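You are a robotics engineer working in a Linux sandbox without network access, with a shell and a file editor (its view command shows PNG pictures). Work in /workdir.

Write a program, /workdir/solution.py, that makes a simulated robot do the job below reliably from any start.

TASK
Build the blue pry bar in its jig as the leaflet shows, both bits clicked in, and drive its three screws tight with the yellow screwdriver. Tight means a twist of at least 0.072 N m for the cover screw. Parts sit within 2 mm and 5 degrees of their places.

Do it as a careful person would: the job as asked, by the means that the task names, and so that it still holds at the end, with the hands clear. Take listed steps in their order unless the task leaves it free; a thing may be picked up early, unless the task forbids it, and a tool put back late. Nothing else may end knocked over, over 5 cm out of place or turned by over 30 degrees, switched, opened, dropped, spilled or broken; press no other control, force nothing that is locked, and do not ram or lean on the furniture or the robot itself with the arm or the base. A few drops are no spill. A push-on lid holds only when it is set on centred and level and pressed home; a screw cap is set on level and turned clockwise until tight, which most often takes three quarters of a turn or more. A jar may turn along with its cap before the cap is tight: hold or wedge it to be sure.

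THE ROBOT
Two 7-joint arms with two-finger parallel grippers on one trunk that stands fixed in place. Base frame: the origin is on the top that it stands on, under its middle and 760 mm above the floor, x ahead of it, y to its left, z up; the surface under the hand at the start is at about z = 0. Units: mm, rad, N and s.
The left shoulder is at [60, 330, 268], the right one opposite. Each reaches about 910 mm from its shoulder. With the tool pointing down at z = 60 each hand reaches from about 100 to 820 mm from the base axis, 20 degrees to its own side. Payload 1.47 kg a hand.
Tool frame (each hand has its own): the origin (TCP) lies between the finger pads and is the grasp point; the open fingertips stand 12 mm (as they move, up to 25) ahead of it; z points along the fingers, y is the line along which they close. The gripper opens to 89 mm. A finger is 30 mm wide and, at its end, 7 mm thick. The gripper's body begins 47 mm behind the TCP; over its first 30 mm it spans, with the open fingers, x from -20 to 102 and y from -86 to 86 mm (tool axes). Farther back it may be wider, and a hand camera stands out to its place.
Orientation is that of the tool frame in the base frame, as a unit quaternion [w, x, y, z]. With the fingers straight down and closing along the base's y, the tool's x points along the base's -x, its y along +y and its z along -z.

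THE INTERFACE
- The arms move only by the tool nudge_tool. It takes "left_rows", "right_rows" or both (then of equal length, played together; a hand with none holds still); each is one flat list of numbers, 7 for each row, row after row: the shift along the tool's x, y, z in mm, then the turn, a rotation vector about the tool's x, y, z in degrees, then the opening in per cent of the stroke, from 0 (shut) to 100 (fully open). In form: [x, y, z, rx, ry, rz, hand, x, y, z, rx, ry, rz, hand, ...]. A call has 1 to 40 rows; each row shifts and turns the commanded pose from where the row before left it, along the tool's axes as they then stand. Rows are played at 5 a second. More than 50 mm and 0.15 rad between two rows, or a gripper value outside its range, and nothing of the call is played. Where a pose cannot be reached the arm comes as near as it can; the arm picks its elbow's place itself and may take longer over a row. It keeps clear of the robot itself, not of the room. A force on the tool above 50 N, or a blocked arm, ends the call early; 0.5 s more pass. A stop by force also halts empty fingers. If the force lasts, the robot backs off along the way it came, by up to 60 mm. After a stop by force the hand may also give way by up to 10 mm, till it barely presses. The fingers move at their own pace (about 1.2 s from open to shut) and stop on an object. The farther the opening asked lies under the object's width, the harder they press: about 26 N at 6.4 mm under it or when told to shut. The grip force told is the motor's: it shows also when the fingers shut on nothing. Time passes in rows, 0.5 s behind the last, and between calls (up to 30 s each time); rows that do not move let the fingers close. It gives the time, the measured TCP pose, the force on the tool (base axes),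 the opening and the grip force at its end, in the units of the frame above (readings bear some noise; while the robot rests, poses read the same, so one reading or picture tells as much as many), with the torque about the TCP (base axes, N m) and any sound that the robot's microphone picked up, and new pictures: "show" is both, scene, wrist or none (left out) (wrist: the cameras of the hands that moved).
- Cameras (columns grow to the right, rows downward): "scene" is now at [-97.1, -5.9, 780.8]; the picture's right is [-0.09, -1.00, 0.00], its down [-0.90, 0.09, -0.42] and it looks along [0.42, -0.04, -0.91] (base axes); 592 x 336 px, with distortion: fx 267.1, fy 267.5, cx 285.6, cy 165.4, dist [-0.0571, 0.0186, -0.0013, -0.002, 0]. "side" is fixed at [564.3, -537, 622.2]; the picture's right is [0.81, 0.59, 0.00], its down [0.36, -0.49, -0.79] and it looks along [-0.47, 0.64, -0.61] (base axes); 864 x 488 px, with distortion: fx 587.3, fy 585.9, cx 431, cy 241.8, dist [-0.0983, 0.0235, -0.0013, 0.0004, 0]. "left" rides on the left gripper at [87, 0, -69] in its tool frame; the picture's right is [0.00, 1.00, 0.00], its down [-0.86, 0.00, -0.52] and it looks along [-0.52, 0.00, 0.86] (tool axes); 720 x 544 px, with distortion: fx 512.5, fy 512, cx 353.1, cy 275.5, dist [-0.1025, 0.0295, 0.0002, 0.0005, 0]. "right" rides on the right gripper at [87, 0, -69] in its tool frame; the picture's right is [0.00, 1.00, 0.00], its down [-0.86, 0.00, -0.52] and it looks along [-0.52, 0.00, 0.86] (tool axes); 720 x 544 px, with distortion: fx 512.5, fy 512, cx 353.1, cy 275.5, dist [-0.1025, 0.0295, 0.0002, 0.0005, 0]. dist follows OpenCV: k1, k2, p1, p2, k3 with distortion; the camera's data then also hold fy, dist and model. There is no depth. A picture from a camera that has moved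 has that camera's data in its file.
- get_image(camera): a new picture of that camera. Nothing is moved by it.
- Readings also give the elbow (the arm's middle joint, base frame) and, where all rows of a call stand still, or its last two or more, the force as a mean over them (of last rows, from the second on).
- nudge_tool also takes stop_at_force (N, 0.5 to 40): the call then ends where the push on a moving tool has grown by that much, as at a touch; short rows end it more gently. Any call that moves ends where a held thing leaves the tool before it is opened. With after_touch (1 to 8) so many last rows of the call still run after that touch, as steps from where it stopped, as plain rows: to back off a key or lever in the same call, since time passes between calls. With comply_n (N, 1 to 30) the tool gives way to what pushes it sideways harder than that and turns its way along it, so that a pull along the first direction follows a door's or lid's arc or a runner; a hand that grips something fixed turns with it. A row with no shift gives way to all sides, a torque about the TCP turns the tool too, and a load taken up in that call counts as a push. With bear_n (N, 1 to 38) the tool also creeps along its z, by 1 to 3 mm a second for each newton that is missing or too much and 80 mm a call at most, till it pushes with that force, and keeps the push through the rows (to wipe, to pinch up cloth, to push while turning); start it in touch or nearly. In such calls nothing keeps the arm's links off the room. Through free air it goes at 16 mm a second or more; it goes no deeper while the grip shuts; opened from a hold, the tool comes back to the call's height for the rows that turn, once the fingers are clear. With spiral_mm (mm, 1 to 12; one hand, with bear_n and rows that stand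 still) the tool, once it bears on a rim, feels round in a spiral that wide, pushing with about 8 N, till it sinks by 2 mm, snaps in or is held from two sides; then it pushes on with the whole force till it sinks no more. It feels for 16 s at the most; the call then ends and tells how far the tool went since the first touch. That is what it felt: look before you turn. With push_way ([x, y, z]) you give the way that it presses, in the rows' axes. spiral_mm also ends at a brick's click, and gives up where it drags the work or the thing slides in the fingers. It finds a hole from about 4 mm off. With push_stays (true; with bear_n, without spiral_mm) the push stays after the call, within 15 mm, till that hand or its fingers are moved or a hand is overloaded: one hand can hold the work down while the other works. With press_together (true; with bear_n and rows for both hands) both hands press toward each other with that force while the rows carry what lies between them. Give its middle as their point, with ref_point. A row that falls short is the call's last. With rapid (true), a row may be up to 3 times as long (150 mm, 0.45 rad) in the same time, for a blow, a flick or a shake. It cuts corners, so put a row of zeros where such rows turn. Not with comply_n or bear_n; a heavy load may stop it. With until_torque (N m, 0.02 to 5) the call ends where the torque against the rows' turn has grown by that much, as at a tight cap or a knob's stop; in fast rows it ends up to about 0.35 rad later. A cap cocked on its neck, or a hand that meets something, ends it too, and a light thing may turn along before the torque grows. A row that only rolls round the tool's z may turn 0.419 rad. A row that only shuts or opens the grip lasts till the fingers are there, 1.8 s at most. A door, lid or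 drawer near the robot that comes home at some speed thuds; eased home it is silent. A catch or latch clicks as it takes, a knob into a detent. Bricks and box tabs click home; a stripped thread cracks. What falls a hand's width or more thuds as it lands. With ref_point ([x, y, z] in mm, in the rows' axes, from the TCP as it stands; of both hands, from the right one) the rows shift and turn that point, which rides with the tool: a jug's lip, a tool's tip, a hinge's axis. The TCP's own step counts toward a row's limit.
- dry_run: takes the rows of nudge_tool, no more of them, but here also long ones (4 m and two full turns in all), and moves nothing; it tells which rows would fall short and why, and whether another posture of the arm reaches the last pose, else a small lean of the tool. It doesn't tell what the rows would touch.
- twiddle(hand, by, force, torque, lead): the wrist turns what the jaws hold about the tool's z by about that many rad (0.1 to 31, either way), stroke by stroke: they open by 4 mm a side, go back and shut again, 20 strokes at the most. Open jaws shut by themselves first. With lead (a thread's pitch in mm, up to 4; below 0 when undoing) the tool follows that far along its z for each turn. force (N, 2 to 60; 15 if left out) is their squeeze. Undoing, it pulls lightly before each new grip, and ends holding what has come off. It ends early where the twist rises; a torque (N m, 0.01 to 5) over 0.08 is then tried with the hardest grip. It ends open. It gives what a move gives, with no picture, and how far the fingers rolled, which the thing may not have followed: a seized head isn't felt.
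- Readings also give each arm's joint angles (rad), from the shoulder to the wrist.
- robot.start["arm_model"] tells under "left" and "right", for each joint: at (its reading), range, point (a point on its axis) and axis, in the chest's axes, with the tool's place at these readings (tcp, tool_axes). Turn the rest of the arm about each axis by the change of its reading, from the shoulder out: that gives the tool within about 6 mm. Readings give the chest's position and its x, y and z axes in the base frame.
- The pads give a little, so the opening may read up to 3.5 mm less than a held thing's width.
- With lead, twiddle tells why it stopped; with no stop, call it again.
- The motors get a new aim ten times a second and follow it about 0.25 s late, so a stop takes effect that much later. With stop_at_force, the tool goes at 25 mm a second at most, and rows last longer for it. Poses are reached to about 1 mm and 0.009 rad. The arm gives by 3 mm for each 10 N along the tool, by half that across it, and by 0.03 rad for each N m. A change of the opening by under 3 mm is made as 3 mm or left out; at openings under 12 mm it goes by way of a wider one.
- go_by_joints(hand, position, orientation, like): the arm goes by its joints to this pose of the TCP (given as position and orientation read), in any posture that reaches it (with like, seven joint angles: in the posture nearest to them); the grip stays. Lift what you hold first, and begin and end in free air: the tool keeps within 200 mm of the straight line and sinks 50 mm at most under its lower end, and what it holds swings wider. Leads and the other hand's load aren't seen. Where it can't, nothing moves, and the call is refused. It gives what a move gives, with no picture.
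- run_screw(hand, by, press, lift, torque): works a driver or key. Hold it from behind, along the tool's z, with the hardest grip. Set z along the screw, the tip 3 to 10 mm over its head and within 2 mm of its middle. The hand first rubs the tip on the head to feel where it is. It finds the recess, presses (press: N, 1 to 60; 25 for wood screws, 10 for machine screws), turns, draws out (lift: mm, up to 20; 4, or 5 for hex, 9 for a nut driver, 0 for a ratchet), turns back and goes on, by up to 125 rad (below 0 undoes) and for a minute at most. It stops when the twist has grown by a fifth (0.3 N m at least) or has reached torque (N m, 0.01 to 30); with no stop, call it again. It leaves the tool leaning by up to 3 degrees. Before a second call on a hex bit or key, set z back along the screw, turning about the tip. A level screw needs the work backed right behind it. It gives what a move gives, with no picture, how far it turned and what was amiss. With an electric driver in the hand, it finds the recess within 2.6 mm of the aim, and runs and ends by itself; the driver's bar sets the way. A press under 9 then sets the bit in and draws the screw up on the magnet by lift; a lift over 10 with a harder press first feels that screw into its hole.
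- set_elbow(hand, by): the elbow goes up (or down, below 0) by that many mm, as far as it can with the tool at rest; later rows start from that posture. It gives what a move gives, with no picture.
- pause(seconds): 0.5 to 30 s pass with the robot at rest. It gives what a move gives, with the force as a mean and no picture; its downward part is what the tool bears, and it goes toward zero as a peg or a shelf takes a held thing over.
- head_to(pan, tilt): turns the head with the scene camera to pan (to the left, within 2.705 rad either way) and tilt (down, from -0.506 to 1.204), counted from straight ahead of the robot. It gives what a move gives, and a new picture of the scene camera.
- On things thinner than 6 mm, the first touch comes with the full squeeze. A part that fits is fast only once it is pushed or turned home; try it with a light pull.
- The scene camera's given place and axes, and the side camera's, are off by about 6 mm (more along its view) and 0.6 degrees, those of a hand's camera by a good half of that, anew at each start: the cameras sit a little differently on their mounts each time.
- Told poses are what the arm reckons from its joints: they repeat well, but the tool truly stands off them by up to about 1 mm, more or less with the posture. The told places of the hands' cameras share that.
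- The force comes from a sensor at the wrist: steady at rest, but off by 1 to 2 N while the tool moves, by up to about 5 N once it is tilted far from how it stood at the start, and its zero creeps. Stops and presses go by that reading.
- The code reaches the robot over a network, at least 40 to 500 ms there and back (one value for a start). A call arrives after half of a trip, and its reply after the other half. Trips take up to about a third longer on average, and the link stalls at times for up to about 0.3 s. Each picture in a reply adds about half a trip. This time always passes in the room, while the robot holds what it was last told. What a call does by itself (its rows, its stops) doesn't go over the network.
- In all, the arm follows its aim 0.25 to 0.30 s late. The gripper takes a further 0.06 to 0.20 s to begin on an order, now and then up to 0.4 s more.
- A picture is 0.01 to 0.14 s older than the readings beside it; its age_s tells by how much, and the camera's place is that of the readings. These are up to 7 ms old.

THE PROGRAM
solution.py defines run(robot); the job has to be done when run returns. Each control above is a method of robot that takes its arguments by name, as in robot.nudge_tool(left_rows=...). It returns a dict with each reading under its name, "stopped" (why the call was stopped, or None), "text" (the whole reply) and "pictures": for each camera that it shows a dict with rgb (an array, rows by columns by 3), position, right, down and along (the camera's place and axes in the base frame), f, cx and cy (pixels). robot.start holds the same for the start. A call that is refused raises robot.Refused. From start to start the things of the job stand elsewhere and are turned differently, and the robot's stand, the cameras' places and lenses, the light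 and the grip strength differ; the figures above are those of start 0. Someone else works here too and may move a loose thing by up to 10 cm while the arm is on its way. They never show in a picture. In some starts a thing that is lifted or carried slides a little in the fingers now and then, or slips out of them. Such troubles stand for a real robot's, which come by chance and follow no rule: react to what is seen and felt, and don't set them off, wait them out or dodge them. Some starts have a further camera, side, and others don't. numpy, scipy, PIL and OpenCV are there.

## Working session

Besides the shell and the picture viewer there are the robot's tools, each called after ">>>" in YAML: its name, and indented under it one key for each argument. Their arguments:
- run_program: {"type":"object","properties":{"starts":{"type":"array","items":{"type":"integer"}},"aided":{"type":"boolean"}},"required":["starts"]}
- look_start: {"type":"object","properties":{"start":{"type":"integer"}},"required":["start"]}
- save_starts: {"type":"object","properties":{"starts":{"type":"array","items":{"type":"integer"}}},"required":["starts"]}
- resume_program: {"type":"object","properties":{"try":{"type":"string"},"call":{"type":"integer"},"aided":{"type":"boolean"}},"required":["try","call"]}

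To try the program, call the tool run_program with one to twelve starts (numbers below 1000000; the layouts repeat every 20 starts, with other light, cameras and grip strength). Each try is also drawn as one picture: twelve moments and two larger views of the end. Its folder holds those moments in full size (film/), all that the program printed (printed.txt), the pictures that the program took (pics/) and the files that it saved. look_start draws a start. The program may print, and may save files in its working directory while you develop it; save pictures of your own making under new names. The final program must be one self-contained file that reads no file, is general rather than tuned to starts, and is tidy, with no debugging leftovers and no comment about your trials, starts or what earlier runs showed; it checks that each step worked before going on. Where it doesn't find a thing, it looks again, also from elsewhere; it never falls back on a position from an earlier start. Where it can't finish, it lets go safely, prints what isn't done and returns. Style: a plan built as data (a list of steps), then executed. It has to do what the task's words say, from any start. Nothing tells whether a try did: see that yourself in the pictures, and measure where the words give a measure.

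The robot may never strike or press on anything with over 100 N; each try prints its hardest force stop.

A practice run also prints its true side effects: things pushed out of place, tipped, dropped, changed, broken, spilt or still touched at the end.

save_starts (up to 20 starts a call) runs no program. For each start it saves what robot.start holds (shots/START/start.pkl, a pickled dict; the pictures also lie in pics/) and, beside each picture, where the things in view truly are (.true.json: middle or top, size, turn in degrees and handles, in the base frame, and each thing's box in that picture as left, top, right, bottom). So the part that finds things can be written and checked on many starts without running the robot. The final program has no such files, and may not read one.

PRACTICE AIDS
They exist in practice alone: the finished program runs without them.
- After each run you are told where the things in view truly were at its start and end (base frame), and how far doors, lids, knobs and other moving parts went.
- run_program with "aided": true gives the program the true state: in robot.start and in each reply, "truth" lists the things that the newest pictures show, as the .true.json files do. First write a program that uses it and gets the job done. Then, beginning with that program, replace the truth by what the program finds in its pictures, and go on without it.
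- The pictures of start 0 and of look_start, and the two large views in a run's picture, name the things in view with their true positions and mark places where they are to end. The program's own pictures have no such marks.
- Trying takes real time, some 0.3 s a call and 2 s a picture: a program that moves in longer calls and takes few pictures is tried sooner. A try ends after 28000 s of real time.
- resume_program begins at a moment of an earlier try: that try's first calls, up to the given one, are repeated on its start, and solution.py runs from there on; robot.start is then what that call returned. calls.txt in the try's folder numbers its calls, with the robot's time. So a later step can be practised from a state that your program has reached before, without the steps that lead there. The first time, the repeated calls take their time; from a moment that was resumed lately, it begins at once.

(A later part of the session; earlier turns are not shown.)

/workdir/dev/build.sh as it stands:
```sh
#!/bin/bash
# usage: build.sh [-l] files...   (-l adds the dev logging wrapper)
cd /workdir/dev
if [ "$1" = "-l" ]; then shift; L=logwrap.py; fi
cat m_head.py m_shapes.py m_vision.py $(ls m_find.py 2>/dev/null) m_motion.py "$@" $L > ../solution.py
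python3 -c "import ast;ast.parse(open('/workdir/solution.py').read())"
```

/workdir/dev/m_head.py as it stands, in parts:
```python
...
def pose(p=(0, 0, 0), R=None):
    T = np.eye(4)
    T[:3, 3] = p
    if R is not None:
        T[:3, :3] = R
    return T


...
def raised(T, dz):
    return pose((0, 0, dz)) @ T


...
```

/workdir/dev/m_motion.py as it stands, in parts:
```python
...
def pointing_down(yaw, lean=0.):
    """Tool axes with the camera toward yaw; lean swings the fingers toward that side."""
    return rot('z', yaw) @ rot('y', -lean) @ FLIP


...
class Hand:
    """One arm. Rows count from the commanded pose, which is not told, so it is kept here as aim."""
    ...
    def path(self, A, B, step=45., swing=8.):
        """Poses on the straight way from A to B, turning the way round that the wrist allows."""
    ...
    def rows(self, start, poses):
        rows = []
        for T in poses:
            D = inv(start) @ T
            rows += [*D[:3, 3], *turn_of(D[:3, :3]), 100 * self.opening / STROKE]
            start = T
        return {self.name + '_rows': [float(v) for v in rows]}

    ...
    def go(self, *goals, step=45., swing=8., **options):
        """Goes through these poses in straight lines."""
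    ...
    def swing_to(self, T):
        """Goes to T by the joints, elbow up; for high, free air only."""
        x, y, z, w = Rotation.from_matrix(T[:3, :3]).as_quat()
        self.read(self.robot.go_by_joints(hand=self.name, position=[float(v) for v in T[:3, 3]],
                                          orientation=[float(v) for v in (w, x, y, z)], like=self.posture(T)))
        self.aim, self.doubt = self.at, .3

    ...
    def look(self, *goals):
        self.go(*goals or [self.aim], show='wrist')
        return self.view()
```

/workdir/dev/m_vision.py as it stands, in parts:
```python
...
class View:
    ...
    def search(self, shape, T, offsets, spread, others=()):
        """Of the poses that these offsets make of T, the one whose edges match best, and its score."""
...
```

```bash
cd /workdir/dev; cat > x_reach.py <<'E'


def run(robot):
    import re
    L, R = Hand(robot, 'left'), Hand(robot, 'right')
    for h in (L, R):
        h.go(raised(h.aim, max(0, 340 - h.aim[2, 3])))
    R.swing_to(pose((290, -730, 330), pointing_down(-60)))
    print(R.reply['right_elbow'])
    L.swing_to(pose((250, 0, 250), pointing_down(-70)))
    def limit(at, rs):
        first = L.path(L.aim, at(rs[0]), 200, 30)
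        text = robot.dry_run(**L.rows(L.aim, first + [at(r) for r in rs]))['text']
        m = re.search(r'row (\d+)', text)
        if not m: return 'all'
        k = int(m.group(1)) - len(first) - 1
        return int(rs[k - 1]) if k > 0 else 'none'
    for x in (150, 170, 190, 220):
        for z in (25, 70):
            print('x', x, 'z', z, 'y limit by lean', [limit(lambda y: pose((x, y, z), pointing_down(-88, lean)), np.arange(-100, -340, -8)) for lean in (0, 15, 25, 35, 45)])
    for z in (45, 105, 210):
        for y in (-80, 0, 80):
            print('strip z', z, 'y', y, [limit(lambda x: pose((x, y, z), pointing_down(yaw)), np.arange(200, -30, -10)) for yaw in (-90, -180, -135, 0, 60)])
    print('own z28', [limit(lambda x: pose((x, 349, 28), pointing_down(90, lean)), np.arange(330, 150, -6)) for lean in (0, -15, 15)])
    L.go(pose((200, 0, 250), pointing_down(-90, 25)))
    L.look(pose((90, 0, 250), pointing_down(-90, 25)))
E
./build.sh -l x_reach.py
```

```text
(no output)
```

>>> run_program:
  starts: [10]

```text
start 10: the program ran to its end; ended at 35 s after 94 calls; force stops 0; side effects: none; picture: runs/011_start10/film.png
truly, at the start (base frame, mm): pry bar jig middle [167.0, -279.0, 15.0], turned 96.0 degrees; pry bar back plate middle [196.0, 19.0, 24.0], turned -94.0 degrees; pry bar core middle [246.0, -35.0, 19.0], turned -90.0 degrees; pry bar cover plate middle [288.0, -30.0, 17.0], turned -90.0 degrees; pocket clip middle [162.0, 39.0, 19.0], turned -90.0 degrees; red banded bit middle [162.0, -15.0, 19.0], turned -90.0 degrees; green banded bit middle [162.0, -46.0, 19.0], turned -90.0 degrees; cover screw middle [162.0, -79.0, 18.0], turned -90.0 degrees; cover screw middle [162.0, -107.0, 18.0], turned -90.0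 degrees; cover screw middle [144.0, -146.0, 16.0], turned -70.0 degrees; wallet middle [610.0, -30.0, 9.0], turned -83.0 degrees; pry bar leaflet middle [425.0, -200.0, 133.0], turned -90.0 degrees; threadlocker cap middle [535.0, -530.0, 67.0], turned -80.0 degrees; size eight star bit middle [422.0, -582.0, 23.0], turned 0.0 degrees; two millimetre hex bit middle [448.0, -582.0, 23.0], turned 0.0 degrees; size ten star bit middle [422.0, -606.0, 23.0], turned 0.0 degrees
truly, at the end (base frame, mm): pry bar jig middle [167.0, -279.0, 15.0], turned 96.0 degrees; pry bar back plate middle [196.0, 19.0, 24.0], turned -94.0 degrees; pry bar core middle [246.0, -35.0, 19.0], turned -90.0 degrees; pry bar cover plate middle [288.0, -30.0, 17.0], turned -90.0 degrees; pocket clip middle [162.0, 39.0, 19.0], turned -90.0 degrees; red banded bit middle [162.0, -15.0, 19.0], turned -90.0 degrees; green banded bit middle [162.0, -46.0, 19.0], turned -90.0 degrees; cover screw middle [162.0, -79.0, 18.0], turned -90.0 degrees; cover screw middle [162.0, -107.0, 18.0], turned -90.0 degrees; cover screw middle [144.0, -146.0, 16.0], turned -70.0 degrees; parts board middle [225.0, -35.0, 11.0], turned -90.0 degrees; left cross screw middle [226.0, -764.0, 18.0], turned -84.0 degrees; right cross screw middle [229.0, -788.0, 18.0], turned -84.0 degrees; left slotted screw middle [231.0, -812.0, 17.0], turned -84.0 degrees; magnetic bit handle middle [244.0, -685.0, 11.0], turned 1.0 degrees; right slotted screw middle [234.0, -836.0, 17.0], turned -84.0 degrees
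[76.9, -360.0, 564.0]
x 150 z 25 y limit by lean [-196, -252, -252, -252, -252]
x 150 z 70 y limit by lean [-188, -244, -244, -244, -244]
x 170 z 25 y limit by lean [-196, -260, -260, -260, -260]
x 170 z 70 y limit by lean [-196, -244, -252, -252, -252]
x 190 z 25 y limit by lean [-212, -276, -284, -284, -284]
x 190 z 70 y limit by lean [-204, -260, -276, -276, -276]
x 220 z 25 y limit by lean [-252, -300, -308, -316, -324]
x 220 z 70 y limit by lean [-244, -292, 'all', 'all', 'all']
strip z 45 y -80 [-10, 60, 80, 60, 80]
strip z 45 y 0 [120, 120, 100, 70, 110]
strip z 45 y 80 [30, 60, 100, 60, 0]
strip z 105 y -80 [-10, 30, 50, 30, 0]
strip z 105 y 0 [90, 110, 70, 50, 80]
strip z 105 y 80 [10, 30, 80, 30, 'all']
strip z 210 y -80 ['all', -10, 20, -10, 'all']
strip z 210 y 0 [60, 80, 30, 30, 40]
strip z 210 y 80 [-10, -10, 50, -10, 'all']
own z28 [234, 222, 234]
```

```bash
cd /workdir; ls; ls dev; wc -l dev/*.py; cat dev/build.sh
```

```text
dev
pics
runs
shots
solution.py
start0
an1.py
ba0.py
ba1.py
ba_jig.pkl
ba_tray.pkl
base0.py
build.sh
cal1.pkl
cal1.py
cal2.py
logwrap.py
m_find.py
m_head.py
m_job.py
m_motion.py
m_shapes.py
m_vision.py
mont.py
motion0.py
mounts.pkl
t_find.py
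tools.py
vis0.py
x_collect.py
x_reach.py
    9 dev/an1.py
   85 dev/ba0.py
   20 dev/ba1.py
   41 dev/base0.py
   39 dev/cal1.py
   47 dev/cal2.py
   35 dev/logwrap.py
  137 dev/m_find.py
   75 dev/m_head.py
  223 dev/m_job.py
  137 dev/m_motion.py
  228 dev/m_shapes.py
  182 dev/m_vision.py
   13 dev/mont.py
   66 dev/motion0.py
   25 dev/t_find.py
   78 dev/tools.py
   41 dev/vis0.py
   28 dev/x_collect.py
   26 dev/x_reach.py
 1535 total
#!/bin/bash
# usage: build.sh [-l] files...   (-l adds the dev logging wrapper)
cd /workdir/dev
if [ "$1" = "-l" ]; then shift; L=logwrap.py; fi
cat m_head.py m_shapes.py m_vision.py $(ls m_find.py 2>/dev/null) m_motion.py "$@" $L > ../solution.py
python3 -c "import ast;ast.parse(open('/workdir/solution.py').read())"
```

```bash
cd /workdir; cat dev/m_head.py dev/m_shapes.py dev/m_vision.py
```

```text
import copy

import cv2
import numpy as np
from scipy.spatial import ConvexHull
from scipy.spatial.transform import Rotation


# ---------------------------------------------------------------- poses (4 x 4 matrices; mm and degrees)

def rot(axis, degrees):
    return Rotation.from_euler(axis, degrees, degrees=True).as_matrix()


def turn(vector):
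    """The rotation matrix of a rotation vector in degrees."""
    return Rotation.from_rotvec(np.array(vector, float), degrees=True).as_matrix()


def turn_of(R):
    return Rotation.from_matrix(R).as_rotvec(degrees=True)


def pose(p=(0, 0, 0), R=None):
    T = np.eye(4)
    T[:3, 3] = p
    if R is not None:
        T[:3, :3] = R
    return T


def flat(x, y, z, yaw=0.):
    return pose((x, y, z), rot('z', yaw))


def inv(T):
    return pose(-T[:3, :3].T @ T[:3, 3], T[:3, :3].T)


def carry(T, points):
    return np.asarray(points, float) @ T[:3, :3].T + T[:3, 3]


def raised(T, dz):
    return pose((0, 0, dz)) @ T


def norm(v):
    return np.linalg.norm(v, axis=-1)


def unit(v):
    v = np.asarray(v, float)
    return v / np.maximum(norm(v), 1e-9)[..., None]


def wrap(degrees):
    return (degrees + 180.) % 360. - 180.


def bearing(v):
    return float(np.degrees(np.arctan2(v[1], v[0])))


def angle(a, b):
    return float(np.degrees(np.arccos(np.clip(unit(a) @ unit(b), -1, 1))))


def steps(reach, step):
    """Evenly spaced values from -reach to reach, 0 among them."""
    n = int(np.ceil(reach / step))
    return np.arange(-n, n + 1) * float(step)


UP = np.array([0., 0., 1.])


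# ---------------------------------------------------------------- what the things look like

class Shape:
    """A thing as a camera sees it: points on its edges, convex solids that hide edges, and spots of known colour.

    An edge row holds a point, a tangent, the normals of its two faces, and whether it shows as a line when both
    faces are in view. Otherwise it shows only as an outline.
    """

    def __init__(self):
        self.edges = np.zeros((0, 13))
        self.solids = []
        self.corners = np.zeros((0, 3))
        self.spots = []

    def line(self, a, b, n1=UP, n2=UP, mark=True, step=2.):
        a, b = np.array(a, float), np.array(b, float)
        n = max(1, int(norm(b - a) / step))
        points = a + np.outer((np.arange(n) + .5) / n, b - a)
        rest = np.tile([*unit(b - a), *unit(n1), *unit(n2), mark], (n, 1))
        self.edges = np.vstack([self.edges, np.c_[points, rest]])

    def outline(self, ring, z, mark=False, step=2.):
        """The rim of a level face that lies on the left of the ring."""
        for a, b in zip(ring, [*ring[1:], ring[0]]):
            out = np.array([b[1] - a[1], a[0] - b[0], 0.])
            self.line((*a, z), (*b, z), UP, unit(out) - .03 * UP, mark, step)

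    def circle(self, x, y, z, r, n=16):
        for a in np.arange(n) * 2 * np.pi / n:
            c, s = np.cos(a), np.sin(a)
            self.edges = np.vstack([self.edges, [x + r * c, y + r * s, z, -s, c, 0, *UP, *UP, 1]])

    def solid(self, points):
        points = np.array(points, float)
        self.solids.append(np.unique(ConvexHull(points).equations.round(5), axis=0))
        self.corners = np.vstack([self.corners, points])

    def prism(self, ring, low, high):
        self.solid([(*p, z) for p in ring for z in (low, high)])

    def lathe(self, profile, place=np.eye(4), sides=24, marks=(), facets=False, step=2.):
        """A body turned about the z of place; profile is a list of (z, radius), marks the z of visible rings."""
        a = np.arange(sides) * 2 * np.pi / sides
        rings = np.array([carry(place, np.c_[r * np.cos(a), r * np.sin(a), np.full(sides, z)]) for z, r in profile])
        faces = unit(np.cross(np.roll(rings[:-1], -1, 1) - rings[:-1], rings[1:] - rings[:-1]))
        cap = np.tile(place[:3, 2], (1, sides, 1))
        faces = np.concatenate([-cap, faces, cap])
        for i, (z, _) in enumerate(profile):
            for j in range(sides):
                self.line(rings[i, j], rings[i, (j + 1) % sides], faces[i, j], faces[i + 1, j], z in marks, step)
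                if i:
                    self.line(rings[i - 1, j], rings[i, j], faces[i, j - 1], faces[i, j], facets, step)
        for i in range(len(profile) - 1):
            self.solid(rings[i:i + 2].reshape(-1, 3))

    def add(self, other, T):
        """Takes in the edges and solids of another shape that stands at T."""
        turned = (other.edges[:, 3:12].reshape(-1, 3) @ T[:3, :3].T).reshape(-1, 9)
        self.edges = np.vstack([self.edges, np.c_[carry(T, other.edges[:, :3]), turned, other.edges[:, 12]]])
        self.solids += [planes @ inv(T) for planes in other.solids]
        self.corners = np.vstack([self.corners, carry(T, other.corners)])

    def paint(self, colour, xs, ys, z):
        """Spots that have this colour; 'not blue' and the like for spots that do not."""
        self.spots.append((colour, np.array([(x, y, z) for x in xs for y in ys], float)))


def box(x0, x1, y0, y1):
    return [(x0, y0), (x1, y0), (x1, y1), (x0, y1)]


ALONG_X = pose(R=rot('y', 90) @ rot('z', 90))

# The three plates share one frame: x runs to the pry tip, z = 0 is the underside.
SCREW_HOLES = (-65.5, -11.5, 70.5)
PINS = (-54.5, 60.)
POCKETS = (10., 40.)
NOTCH = [(-44.6, -11), (-44.2, -9.2), (-46, -7.7), (-44.6, -5.8), (-39.2, -4.1), (-36, -4.4), (-25.3, -11)]
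NOSE = [(73.6, -11), (79.5, -6.1), (79.5, 6.1), (73.6, 11)]


def blue_plate(cover):
    s = Shape()
    ring = [(-79.5, -11), *NOTCH, *NOSE, (-79.5, 11)]
    s.outline(ring, 3)
    s.prism(box(-79.5, 79.5, 0, 11) if cover else box(-79.5, 73.6, -4, 11), 0, 3)
    for x in SCREW_HOLES:
        s.circle(x, 0, 3, 2.9 if cover else 2.35)
    s.paint('blue', np.arange(-74, 71, 12), [7.5], 3)
    s.paint('blue', [-74, -62, -50, *np.arange(-20, 71, 12)], [-7.5], 3)
    s.paint('not blue', [-40, -36], [-8.5], 3)
    s.paint('not blue', np.arange(-70, 71, 20), [-16, 16], 3)
    s.paint('not blue', [-84, 84], [-6, 0, 6], 3)
    s.paint('not blue' if cover else 'blue', np.arange(0, 51, 10), [0], 3)
    if cover:
        s.solids.clear()
        for part in (box(-79.5, -4.6, -4, 11), box(-25, 73.6, -11, -4.8), box(-5, 73.6, 4.8, 11), box(54.6, 79.5, -6, 6)):
            s.prism(part, 0, 3)
        s.outline(box(-4.6, 54.6, -4.8, 4.8)[::-1], 3, mark=True)
        for x in PINS:
            s.circle(x, 0, 3, 2., 12)
    else:
        for x in PINS:
            s.lathe([(3, 1.5), (12, 1.5), (15, .8)], pose((x, 0, 0)), sides=12)
    return s


def core():
    s = Shape()
    ring = [(-79.4, -11), *NOTCH, (87.1, -11), (87.1, 11), (-79.4, 11)]
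    s.outline(ring, 6)
    s.edges = s.edges[s.edges[:, 0] < 87]
    s.line((87.1, -11, 6), (87.1, 11, 6))
    s.line((106.5, -10.7, 1), (106.5, 10.7, 1))
    for y in (-1, 1):
        s.line((87.1, 11 * y, 6), (106.5, 10.7 * y, 1), UP, (0, y, 0), False)
    s.prism(box(-79.4, 87.1, -4, 11), 0, 6)
    s.prism(box(-25, 87.1, -11, 0), 0, 6)
    s.solid([(x, y, z) for x, h in ((87.1, 6), (106.5, 1)) for y in (-10.7, 10.7) for z in (0, h)])
    for x in SCREW_HOLES:
        s.circle(x, 0, 6, 2.9)
    for x in PINS:
        s.circle(x, 0, 6, 2., 12)
    for x, colour in zip(POCKETS, ('red', 'green')):
        s.outline(box(x - 14, x + 14, -4.3, 4.3)[::-1], 6)
        for y in (-7.6, 7.6):
            s.circle(x, y, 6, 1.9, 12)
        s.paint(colour, [x], [-7.6, 7.6], 6)
    s.paint('grey', [-74, -48, -30, -20, 25, 65, 80], [-2, 7], 6)
    return s


def clip():
    """Its origin is under its pin hole."""
    s = Shape()
    back = [(-17.9, 1.2), (4.7, 1.2), (9., 5.8), (26.5, 5.8), (32.3, 1.3), (35., 2.8)]
    for (x0, z0), (x1, z1) in zip(back, back[1:]):
        top = (z0 - z1, 0, x1 - x0)
        s.solid([(x, y, z - d) for x, z in ((x0, z0), (x1, z1)) for y in (-5.9, 5.9) for d in (0, 1.2)])
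        s.line((x0, -5.9, z0), (x0, 5.9, z0), top, top, step=1.5)
        for y in (-5.9, 5.9):
            s.line((x0, y, z0), (x1, y, z1), top, (0, y, 0), step=1.5)
    s.line((35, -5.9, 2.8), (35, 5.9, 2.8), step=1.5)
    s.circle(-11, 0, 1.2, 2.95)
    s.circle(0, 0, 1.2, 2., 12)
    s.paint('gold', [-16, -5.5, 3], [-4, 4], 1.2)
    s.paint('gold', [12, 18, 24], [-3.5, 0, 3.5], 5.8)
    s.paint('not gold', [-12, 0, 12, 24], [-9, 9], 1.2)
    return s


def bit(colour):
    """Its origin is the middle of its axis; x runs to its tip."""
    s = Shape()
    s.lathe([(-12.4, 3.2), (-11.8, 3.67), (-5.7, 3.67), (-.4, 3.67)], ALONG_X, 6, (-12.4, -5.7, -.4), True, 1.)
    if colour == 'red':
        s.solid([(x, y, z * h) for x, h in ((0, 2.4), (12.5, .4)) for y in (-2.2, 2.2) for z in (-1, 1)])
        s.line((12.5, -2.9, .4), (12.5, 2.9, .4), step=1.)
        for y in (-2.95, 2.95):
            s.line((0, y, 0), (12.5, y, .4), step=1.)
    else:
        s.lathe([(0, 2.95), (7.8, 2.95), (12.5, .4)], ALONG_X, step=1.)
    s.paint(colour, [-4.4, -3, -1.7], [-2, 0, 2], 2.8)
    s.paint('not ' + colour, [-9, 3], [-2, 0, 2], 2.8)
    s.paint('grey', [-10, -8, 2, 4, 6, 8, 10], [0], 2.4)
    return s


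def screw():
    """Its origin is the end of its shank; z runs to its head."""
    s = Shape()
    s.lathe([(11, 4.45), (14.2, 4.45), (15.3, 4.1), (16, 3.4)], marks=(14.2,), step=1.)
    s.lathe([(0, 2.), (.7, 2.4), (11, 2.4)], step=1.)
    return s


def jig():
    """Its origin is on the bench under its middle; x runs the way its arrow points."""
    s = Shape()
    s.outline(box(-109.7, 109.7, -32.8, 32.8), 16, step=3.)
    s.outline(box(-92.7, 65.8, -7.85, 7.85), 22.2, mark=True)
    s.outline([(84.2, -8.05), (102.2, 0), (84.2, 8.05)], 16, mark=True, step=1.5)
    s.prism(box(-110, 110, -33, 33), 0, 16)
    s.prism(box(-92.7, 65.8, -7.85, 7.85), 16, 22)
    for x, y, top, r in [(x, y, 29.3, 1.4) for x, y in (*box(-75.9, 40.1, -14.5, 14.5), (-96.4, 0))] + [(69.5, 0, 25.6, 1.8)]:
        s.lathe([(16, 3), (top - 3.5, 3), (top, r)], pose((x, y, 0)), sides=12, marks=(top,), step=3.)
    s.paint('yellow', [88, 92], [-2.5, 0, 2.5], 16)
    s.paint('not yellow', [88, 96], [-12, 12], 16)
    s.paint('grey', np.arange(-100, 101, 25), [-28, 26], 16)
    return s


def screwdriver():
    """Its origin is the middle of its butt; x runs to its tip."""
    s = Shape()
    handle = [(0, 4), (1.3, 8.5), (4, 13), (9, 16.3), (14, 17.2), (18.3, 16.9), (30, 16.4), (55, 16.4), (67, 15.2),
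              (79.3, 13.5), (86, 13.2), (95, 13.8), (100, 12.5), (102.8, 9), (103.7, 3)]
    s.lathe(handle, ALONG_X, marks=(18.3, 79.3), step=3.)
    s.lathe([(103.7, 2.6), (188, 2.6), (198, 2.6), (203.5, .6)], ALONG_X, sides=16, marks=(188,))
    s.paint('yellow', [7, 13, 85, 92, 99], [-7, 0, 7], 10)
    s.paint('not yellow', [25, 40, 55, 70, 112], [-7, 7], 10)
    return s


def finger_reach(gap):
    """How far the fingertips stand ahead of the TCP at this opening."""
    return float(np.interp(gap, [0, 20, 32, 45, 67, 89], [25, 25.2, 24.8, 23.6, 19.3, 12]))


def fingers(gap):
    """Both fingers in the tool frame, with the edges that show as their outline in the hand's own camera."""
    s = Shape()
    tip = finger_reach(gap)
    for side in (-1, 1):
        s.prism(box(-15.5, 15.5, side * gap / 2, side * (gap / 2 + 8)), -60, tip + .5)
        s.prism(box(-15.5, 15.5, side * gap / 2, side * (gap / 2 + 10)), -60, tip - 17)
        for ends in ([(-9, 0, -1.7), (9, 0, -1.7)], [(-14.35, 0, -7), (-14.43, 0, -32)], [(13, 3, .45), (13, 6, .45)],
                     [(15, 7.52, -5), (15, 7.52, -15)], [(15, 8.46, -22), (15, 8.57, -36)]):
            s.line(*[(x, side * (gap / 2 + y), tip + z) for x, y, z in ends], (1, 0, 0), (1, 0, 0), step=.8)
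    return s


SHAPES = {'jig': jig(), 'screwdriver': screwdriver(), 'back plate': blue_plate(False), 'core': core(),
          'cover plate': blue_plate(True), 'clip': clip(), 'red bit': bit('red'), 'green bit': bit('green'),
          'screw': screw()}


# ---------------------------------------------------------------- fitting shapes to pictures

def moved(T, x):
    """T shifted by x[:3] and turned by x[3:], both along its own axes."""
    return T @ pose(x[:3], turn(x[3:6]))


def pick(image, uv):
    """The image's values at these pixel places."""
    grid = uv.reshape(-1, uv.shape[-2], 2).astype(np.float32)
    rows = [cv2.remap(image, g[..., 0], g[..., 1], cv2.INTER_LINEAR) for g in np.array_split(grid, 1 + len(grid) // 30000)]
    return np.concatenate(rows).reshape(uv.shape[:-1] + image.shape[2:])


class View:
    """One picture of a hand's camera, with the poses of the camera and of the tool."""

    def __init__(self, picture, tool, gap, mount, tint):
        self.rgb, self.tool, self.gap, self.tint = picture['rgb'], tool, gap, tint
        self.camera = tool @ mount
        self.focus = np.array([picture['f'], picture.get('fy', picture['f'])], float)
        self.centre = np.array([picture['cx'], picture['cy']], float)
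        self.dist = np.array(picture.get('dist', np.zeros(5)), float)
        self.size = np.array(self.rgb.shape[1::-1])
        self.smooth = cv2.GaussianBlur(self.rgb.astype(np.float32), (0, 0), .7)
        self.blinds = [(fingers(gap), tool)]
        self.cache = {}

    def project(self, points, camera=None):
        q = carry(inv(self.camera if camera is None else camera), points)
        x, y = (np.clip(q[..., i] / np.maximum(q[..., 2], 1e-3), -1.5, 1.5) for i in (0, 1))
        k1, k2, p1, p2, k3 = self.dist
        r = x * x + y * y
        g = 1 + r * (k1 + r * (k2 + r * k3))
        bent = np.stack([x * g + 2 * p1 * x * y + p2 * (r + 2 * x * x), y * g + p1 * (r + 2 * y * y) + 2 * p2 * x * y], -1)
        return bent * self.focus + self.centre

    def sees(self, points, others=(), slack=.35):
        """Which points lie in the picture with neither a finger nor one of the other (shape, pose) before them."""
        uv = self.project(points)
        seen = ((uv > 4) & (uv < self.size - 5)).all(-1)
        for shape, T in [*self.blinds, *others]:
            start, eye = carry(inv(T), points), carry(inv(T), self.camera[:3, 3])
            for planes in shape.solids:
                height = start @ planes[:, :3].T + planes[:, 3]
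                rate = eye @ planes[:, :3].T + planes[:, 3] - height
                cross = -(height + slack) / np.where(abs(rate) < 1e-9, 1e-9, rate)
                enter = np.where(rate <= -1e-9, cross, 0).max(1).clip(0)
                leave = np.where(rate > -1e-9, cross, 1).min(1)
                seen &= leave <= enter
        return seen

    def edges(self, shape, T, others=()):
        """The points and tangents, in the shape's frame, of the edges that show when it stands at T."""
        e = shape.edges
        sight = unit(carry(inv(T), self.camera[:3, 3]) - e[:, :3])
        a, b = (sight * e[:, 6:9]).sum(1) > 0, (sight * e[:, 9:12]).sum(1) > 0
        e = e[((a != b) | (a & b & (e[:, 12] > 0))) & (abs((sight * e[:, 3:6]).sum(1)) < .97)]
        if len(e):
            e = e[self.sees(carry(T, e[:, :3]), [(shape, T), *others])]
        return e[:, :3], e[:, 3:6]

    def normals(self, T, points, tangents):
        uv = self.project(carry(T, points))
        along = unit(self.project(carry(T, points + .1 * tangents)) - uv)
        return uv, np.c_[-along[:, 1], along[:, 0]]

    def seek(self, uv, normals, reach):
        """How far along each normal the picture's nearest strong edge lies, and how strong it is."""
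        s = steps(reach + 1, .5)
        line = uv[:, None] + normals[:, None] * s[None, :, None]
        across = np.c_[normals[:, 1], -normals[:, 0]][:, None]
        profile = sum(pick(self.smooth, line + k * across) for k in (-1, 0, 1)) / 3
        slope = norm(profile[:, 2:] - profile[:, :-2]) / np.sqrt(profile[:, 1:-1].mean(2) + 20) * 11
        peak = (slope[:, 1:-1] >= slope[:, :-2]) & (slope[:, 1:-1] > slope[:, 2:])
        worth = peak * np.sqrt(slope[:, 1:-1]) * np.exp(-.6 * (s[2:-2] / reach) ** 2)
        i, n = worth.argmax(1) + 1, np.arange(len(uv))
        a, b, c = slope[n, i - 1], slope[n, i], slope[n, i + 1]
        return s[i + 1] + (.25 * (a - c) / np.minimum(a - 2 * b + c, -1e-6)).clip(-.5, .5), b * peak.any(1)

    def edge_maps(self, spread):
        """For eight ways that an edge may face, how clearly there is one within so many pixels (0 to 1)."""
        if spread not in self.cache:
            self.cache[spread] = edge_maps(self.smooth, spread)
        return self.cache[spread]

    def search(self, shape, T, offsets, spread, others=()):
        """Of the poses that these offsets make of T, the one whose edges match best, and its score."""
        points, tangents = self.edges(shape, T, others)
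        if len(points) < 8:
            return T, 0.
        keep = np.unique(np.linspace(0, len(points) - 1, 160).astype(int))
        points, tangents = points[keep], tangents[keep]
        way = facing(self.normals(T, points, tangents)[1])
        offsets = np.array(offsets, float)
        shifted = np.einsum('kij,nj->kni', turn(offsets[:, 3:]), points) + offsets[:, None, :3]
        uv = np.rint(self.project(carry(T, shifted))).astype(int).clip(0, self.size - 1)
        score = self.edge_maps(spread)[way, uv[..., 1], uv[..., 0]].mean(1)
        return moved(T, offsets[score.argmax()]), float(score.max())


def facing(normals):
    return np.rint(np.arctan2(normals[:, 1], normals[:, 0]) / np.pi * 8).astype(int) % 8


def edge_maps(image, spread):
    gx, gy = (cv2.Sobel(image, cv2.CV_32F, *d, scale=1 / 8) for d in ((1, 0), (0, 1)))
    gain = 121 / (image.mean(2) + 20)
    xx, xy, yy = ((a * b).sum(2) * gain for a, b in ((gx, gx), (gx, gy), (gy, gy)))
    strength = np.sqrt(xx + yy) + 1e-6
    crest = (strength / cv2.dilate(strength, np.ones((3, 3), np.uint8))) ** 2
    level = strength ** 2 / (strength ** 2 + 9 ** 2) * crest
    maps = []
    for a in np.arange(8) * np.pi / 8:
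        agree = ((xx - yy) * np.cos(2 * a) + 2 * xy * np.sin(2 * a)) / strength ** 2
        m = (level * agree.clip(0) ** 2).astype(np.float32)
        if spread:
            disc = cv2.getStructuringElement(cv2.MORPH_ELLIPSE, (2 * spread + 1,) * 2)
            m = cv2.GaussianBlur(cv2.dilate(m, disc), (0, 0), .5 * spread)
        maps.append(m)
    return np.array(maps)


def offsets(*ranges):
    """All combinations of (reach, step) along x, y, z and about x, y, z; None stands for no change."""
    axes = [steps(*r) if r else [0.] for r in ranges]
    return np.stack(np.meshgrid(*axes, indexing='ij'), -1).reshape(-1, 6)


def solve(residuals, x, sigma, width, rounds=4):
    """Robust Gauss-Newton with a prior of zero mean and these standard deviations on x."""
    for _ in range(rounds):
        r = residuals(x)
        J = np.array([(residuals(x + 1e-3 * d) - r) / 1e-3 for d in np.eye(len(x))]).T
        w = 1 / (1 + (r / width) ** 2) ** 2 / (3 * width) ** 2
        H = J.T @ (J * w[:, None]) + np.diag(sigma ** -2.)
        x = x - np.linalg.solve(H, J.T @ (w * r) + x / sigma ** 2)
    return x


def matches(view, shape, T, reach, others=()):
    """Edge points of the shape at T with the places and normals of the picture's edges next to them."""
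    points, tangents = view.edges(shape, T, others)
    if not len(points):
        return points, np.zeros((0, 2)), np.zeros((0, 2)), np.zeros(0)
    uv, normals = view.normals(T, points, tangents)
    away, strength = view.seek(uv, normals, reach)
    found = strength > 7
    return points[found], (uv + normals * away[:, None])[found], normals[found], np.where(found, away, np.inf)


def refine(views, shape, T, sigma, others=(), reaches=(4, 3, 2, 2), start=None):
    """The pose near T that fits the pictures best, and the share of its edges that the last one shows there."""
    x = np.zeros(6)
    if start is not None:
        D = inv(T) @ start
        x = np.r_[D[:3, 3], turn_of(D[:3, :3])]
    for reach in reaches:
        found = [(view, *matches(view, shape, moved(T, x), reach, others)[:3]) for view in views]
        if len(found[-1][1]) < 8:
            return T, 0.

        def residuals(x):
            at = moved(T, x)
            return np.concatenate([((view.project(carry(at, points)) - uv) * normals).sum(1)
                                   for view, points, uv, normals in found])
        x = solve(residuals, x, np.array(sigma, float), max(.7, reach / 2.5))
    away = matches(views[-1], shape, moved(T, x), 2, others)[3]
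    return moved(T, x), float((abs(away) < 1).sum() / (len(away) + 5))


def calibrate(views):
    """The camera's true pose on its hand, from the outline of the open fingers, and how well that was seen."""
    view = copy.copy(views[0])
    view.smooth, view.cache, view.blinds = np.max([v.smooth for v in views], 0), {}, []
    outline = fingers(view.gap)
    outline.solids = []
    T = view.search(outline, view.tool, offsets(*[(12, 1.2)] * 3, None, None, None), 4)[0]
    T, share = refine([view], outline, T, (5, 5, 5, .2, .2, .2), reaches=(6, 4, 3, 2, 2))
    return inv(T) @ view.camera, share
```

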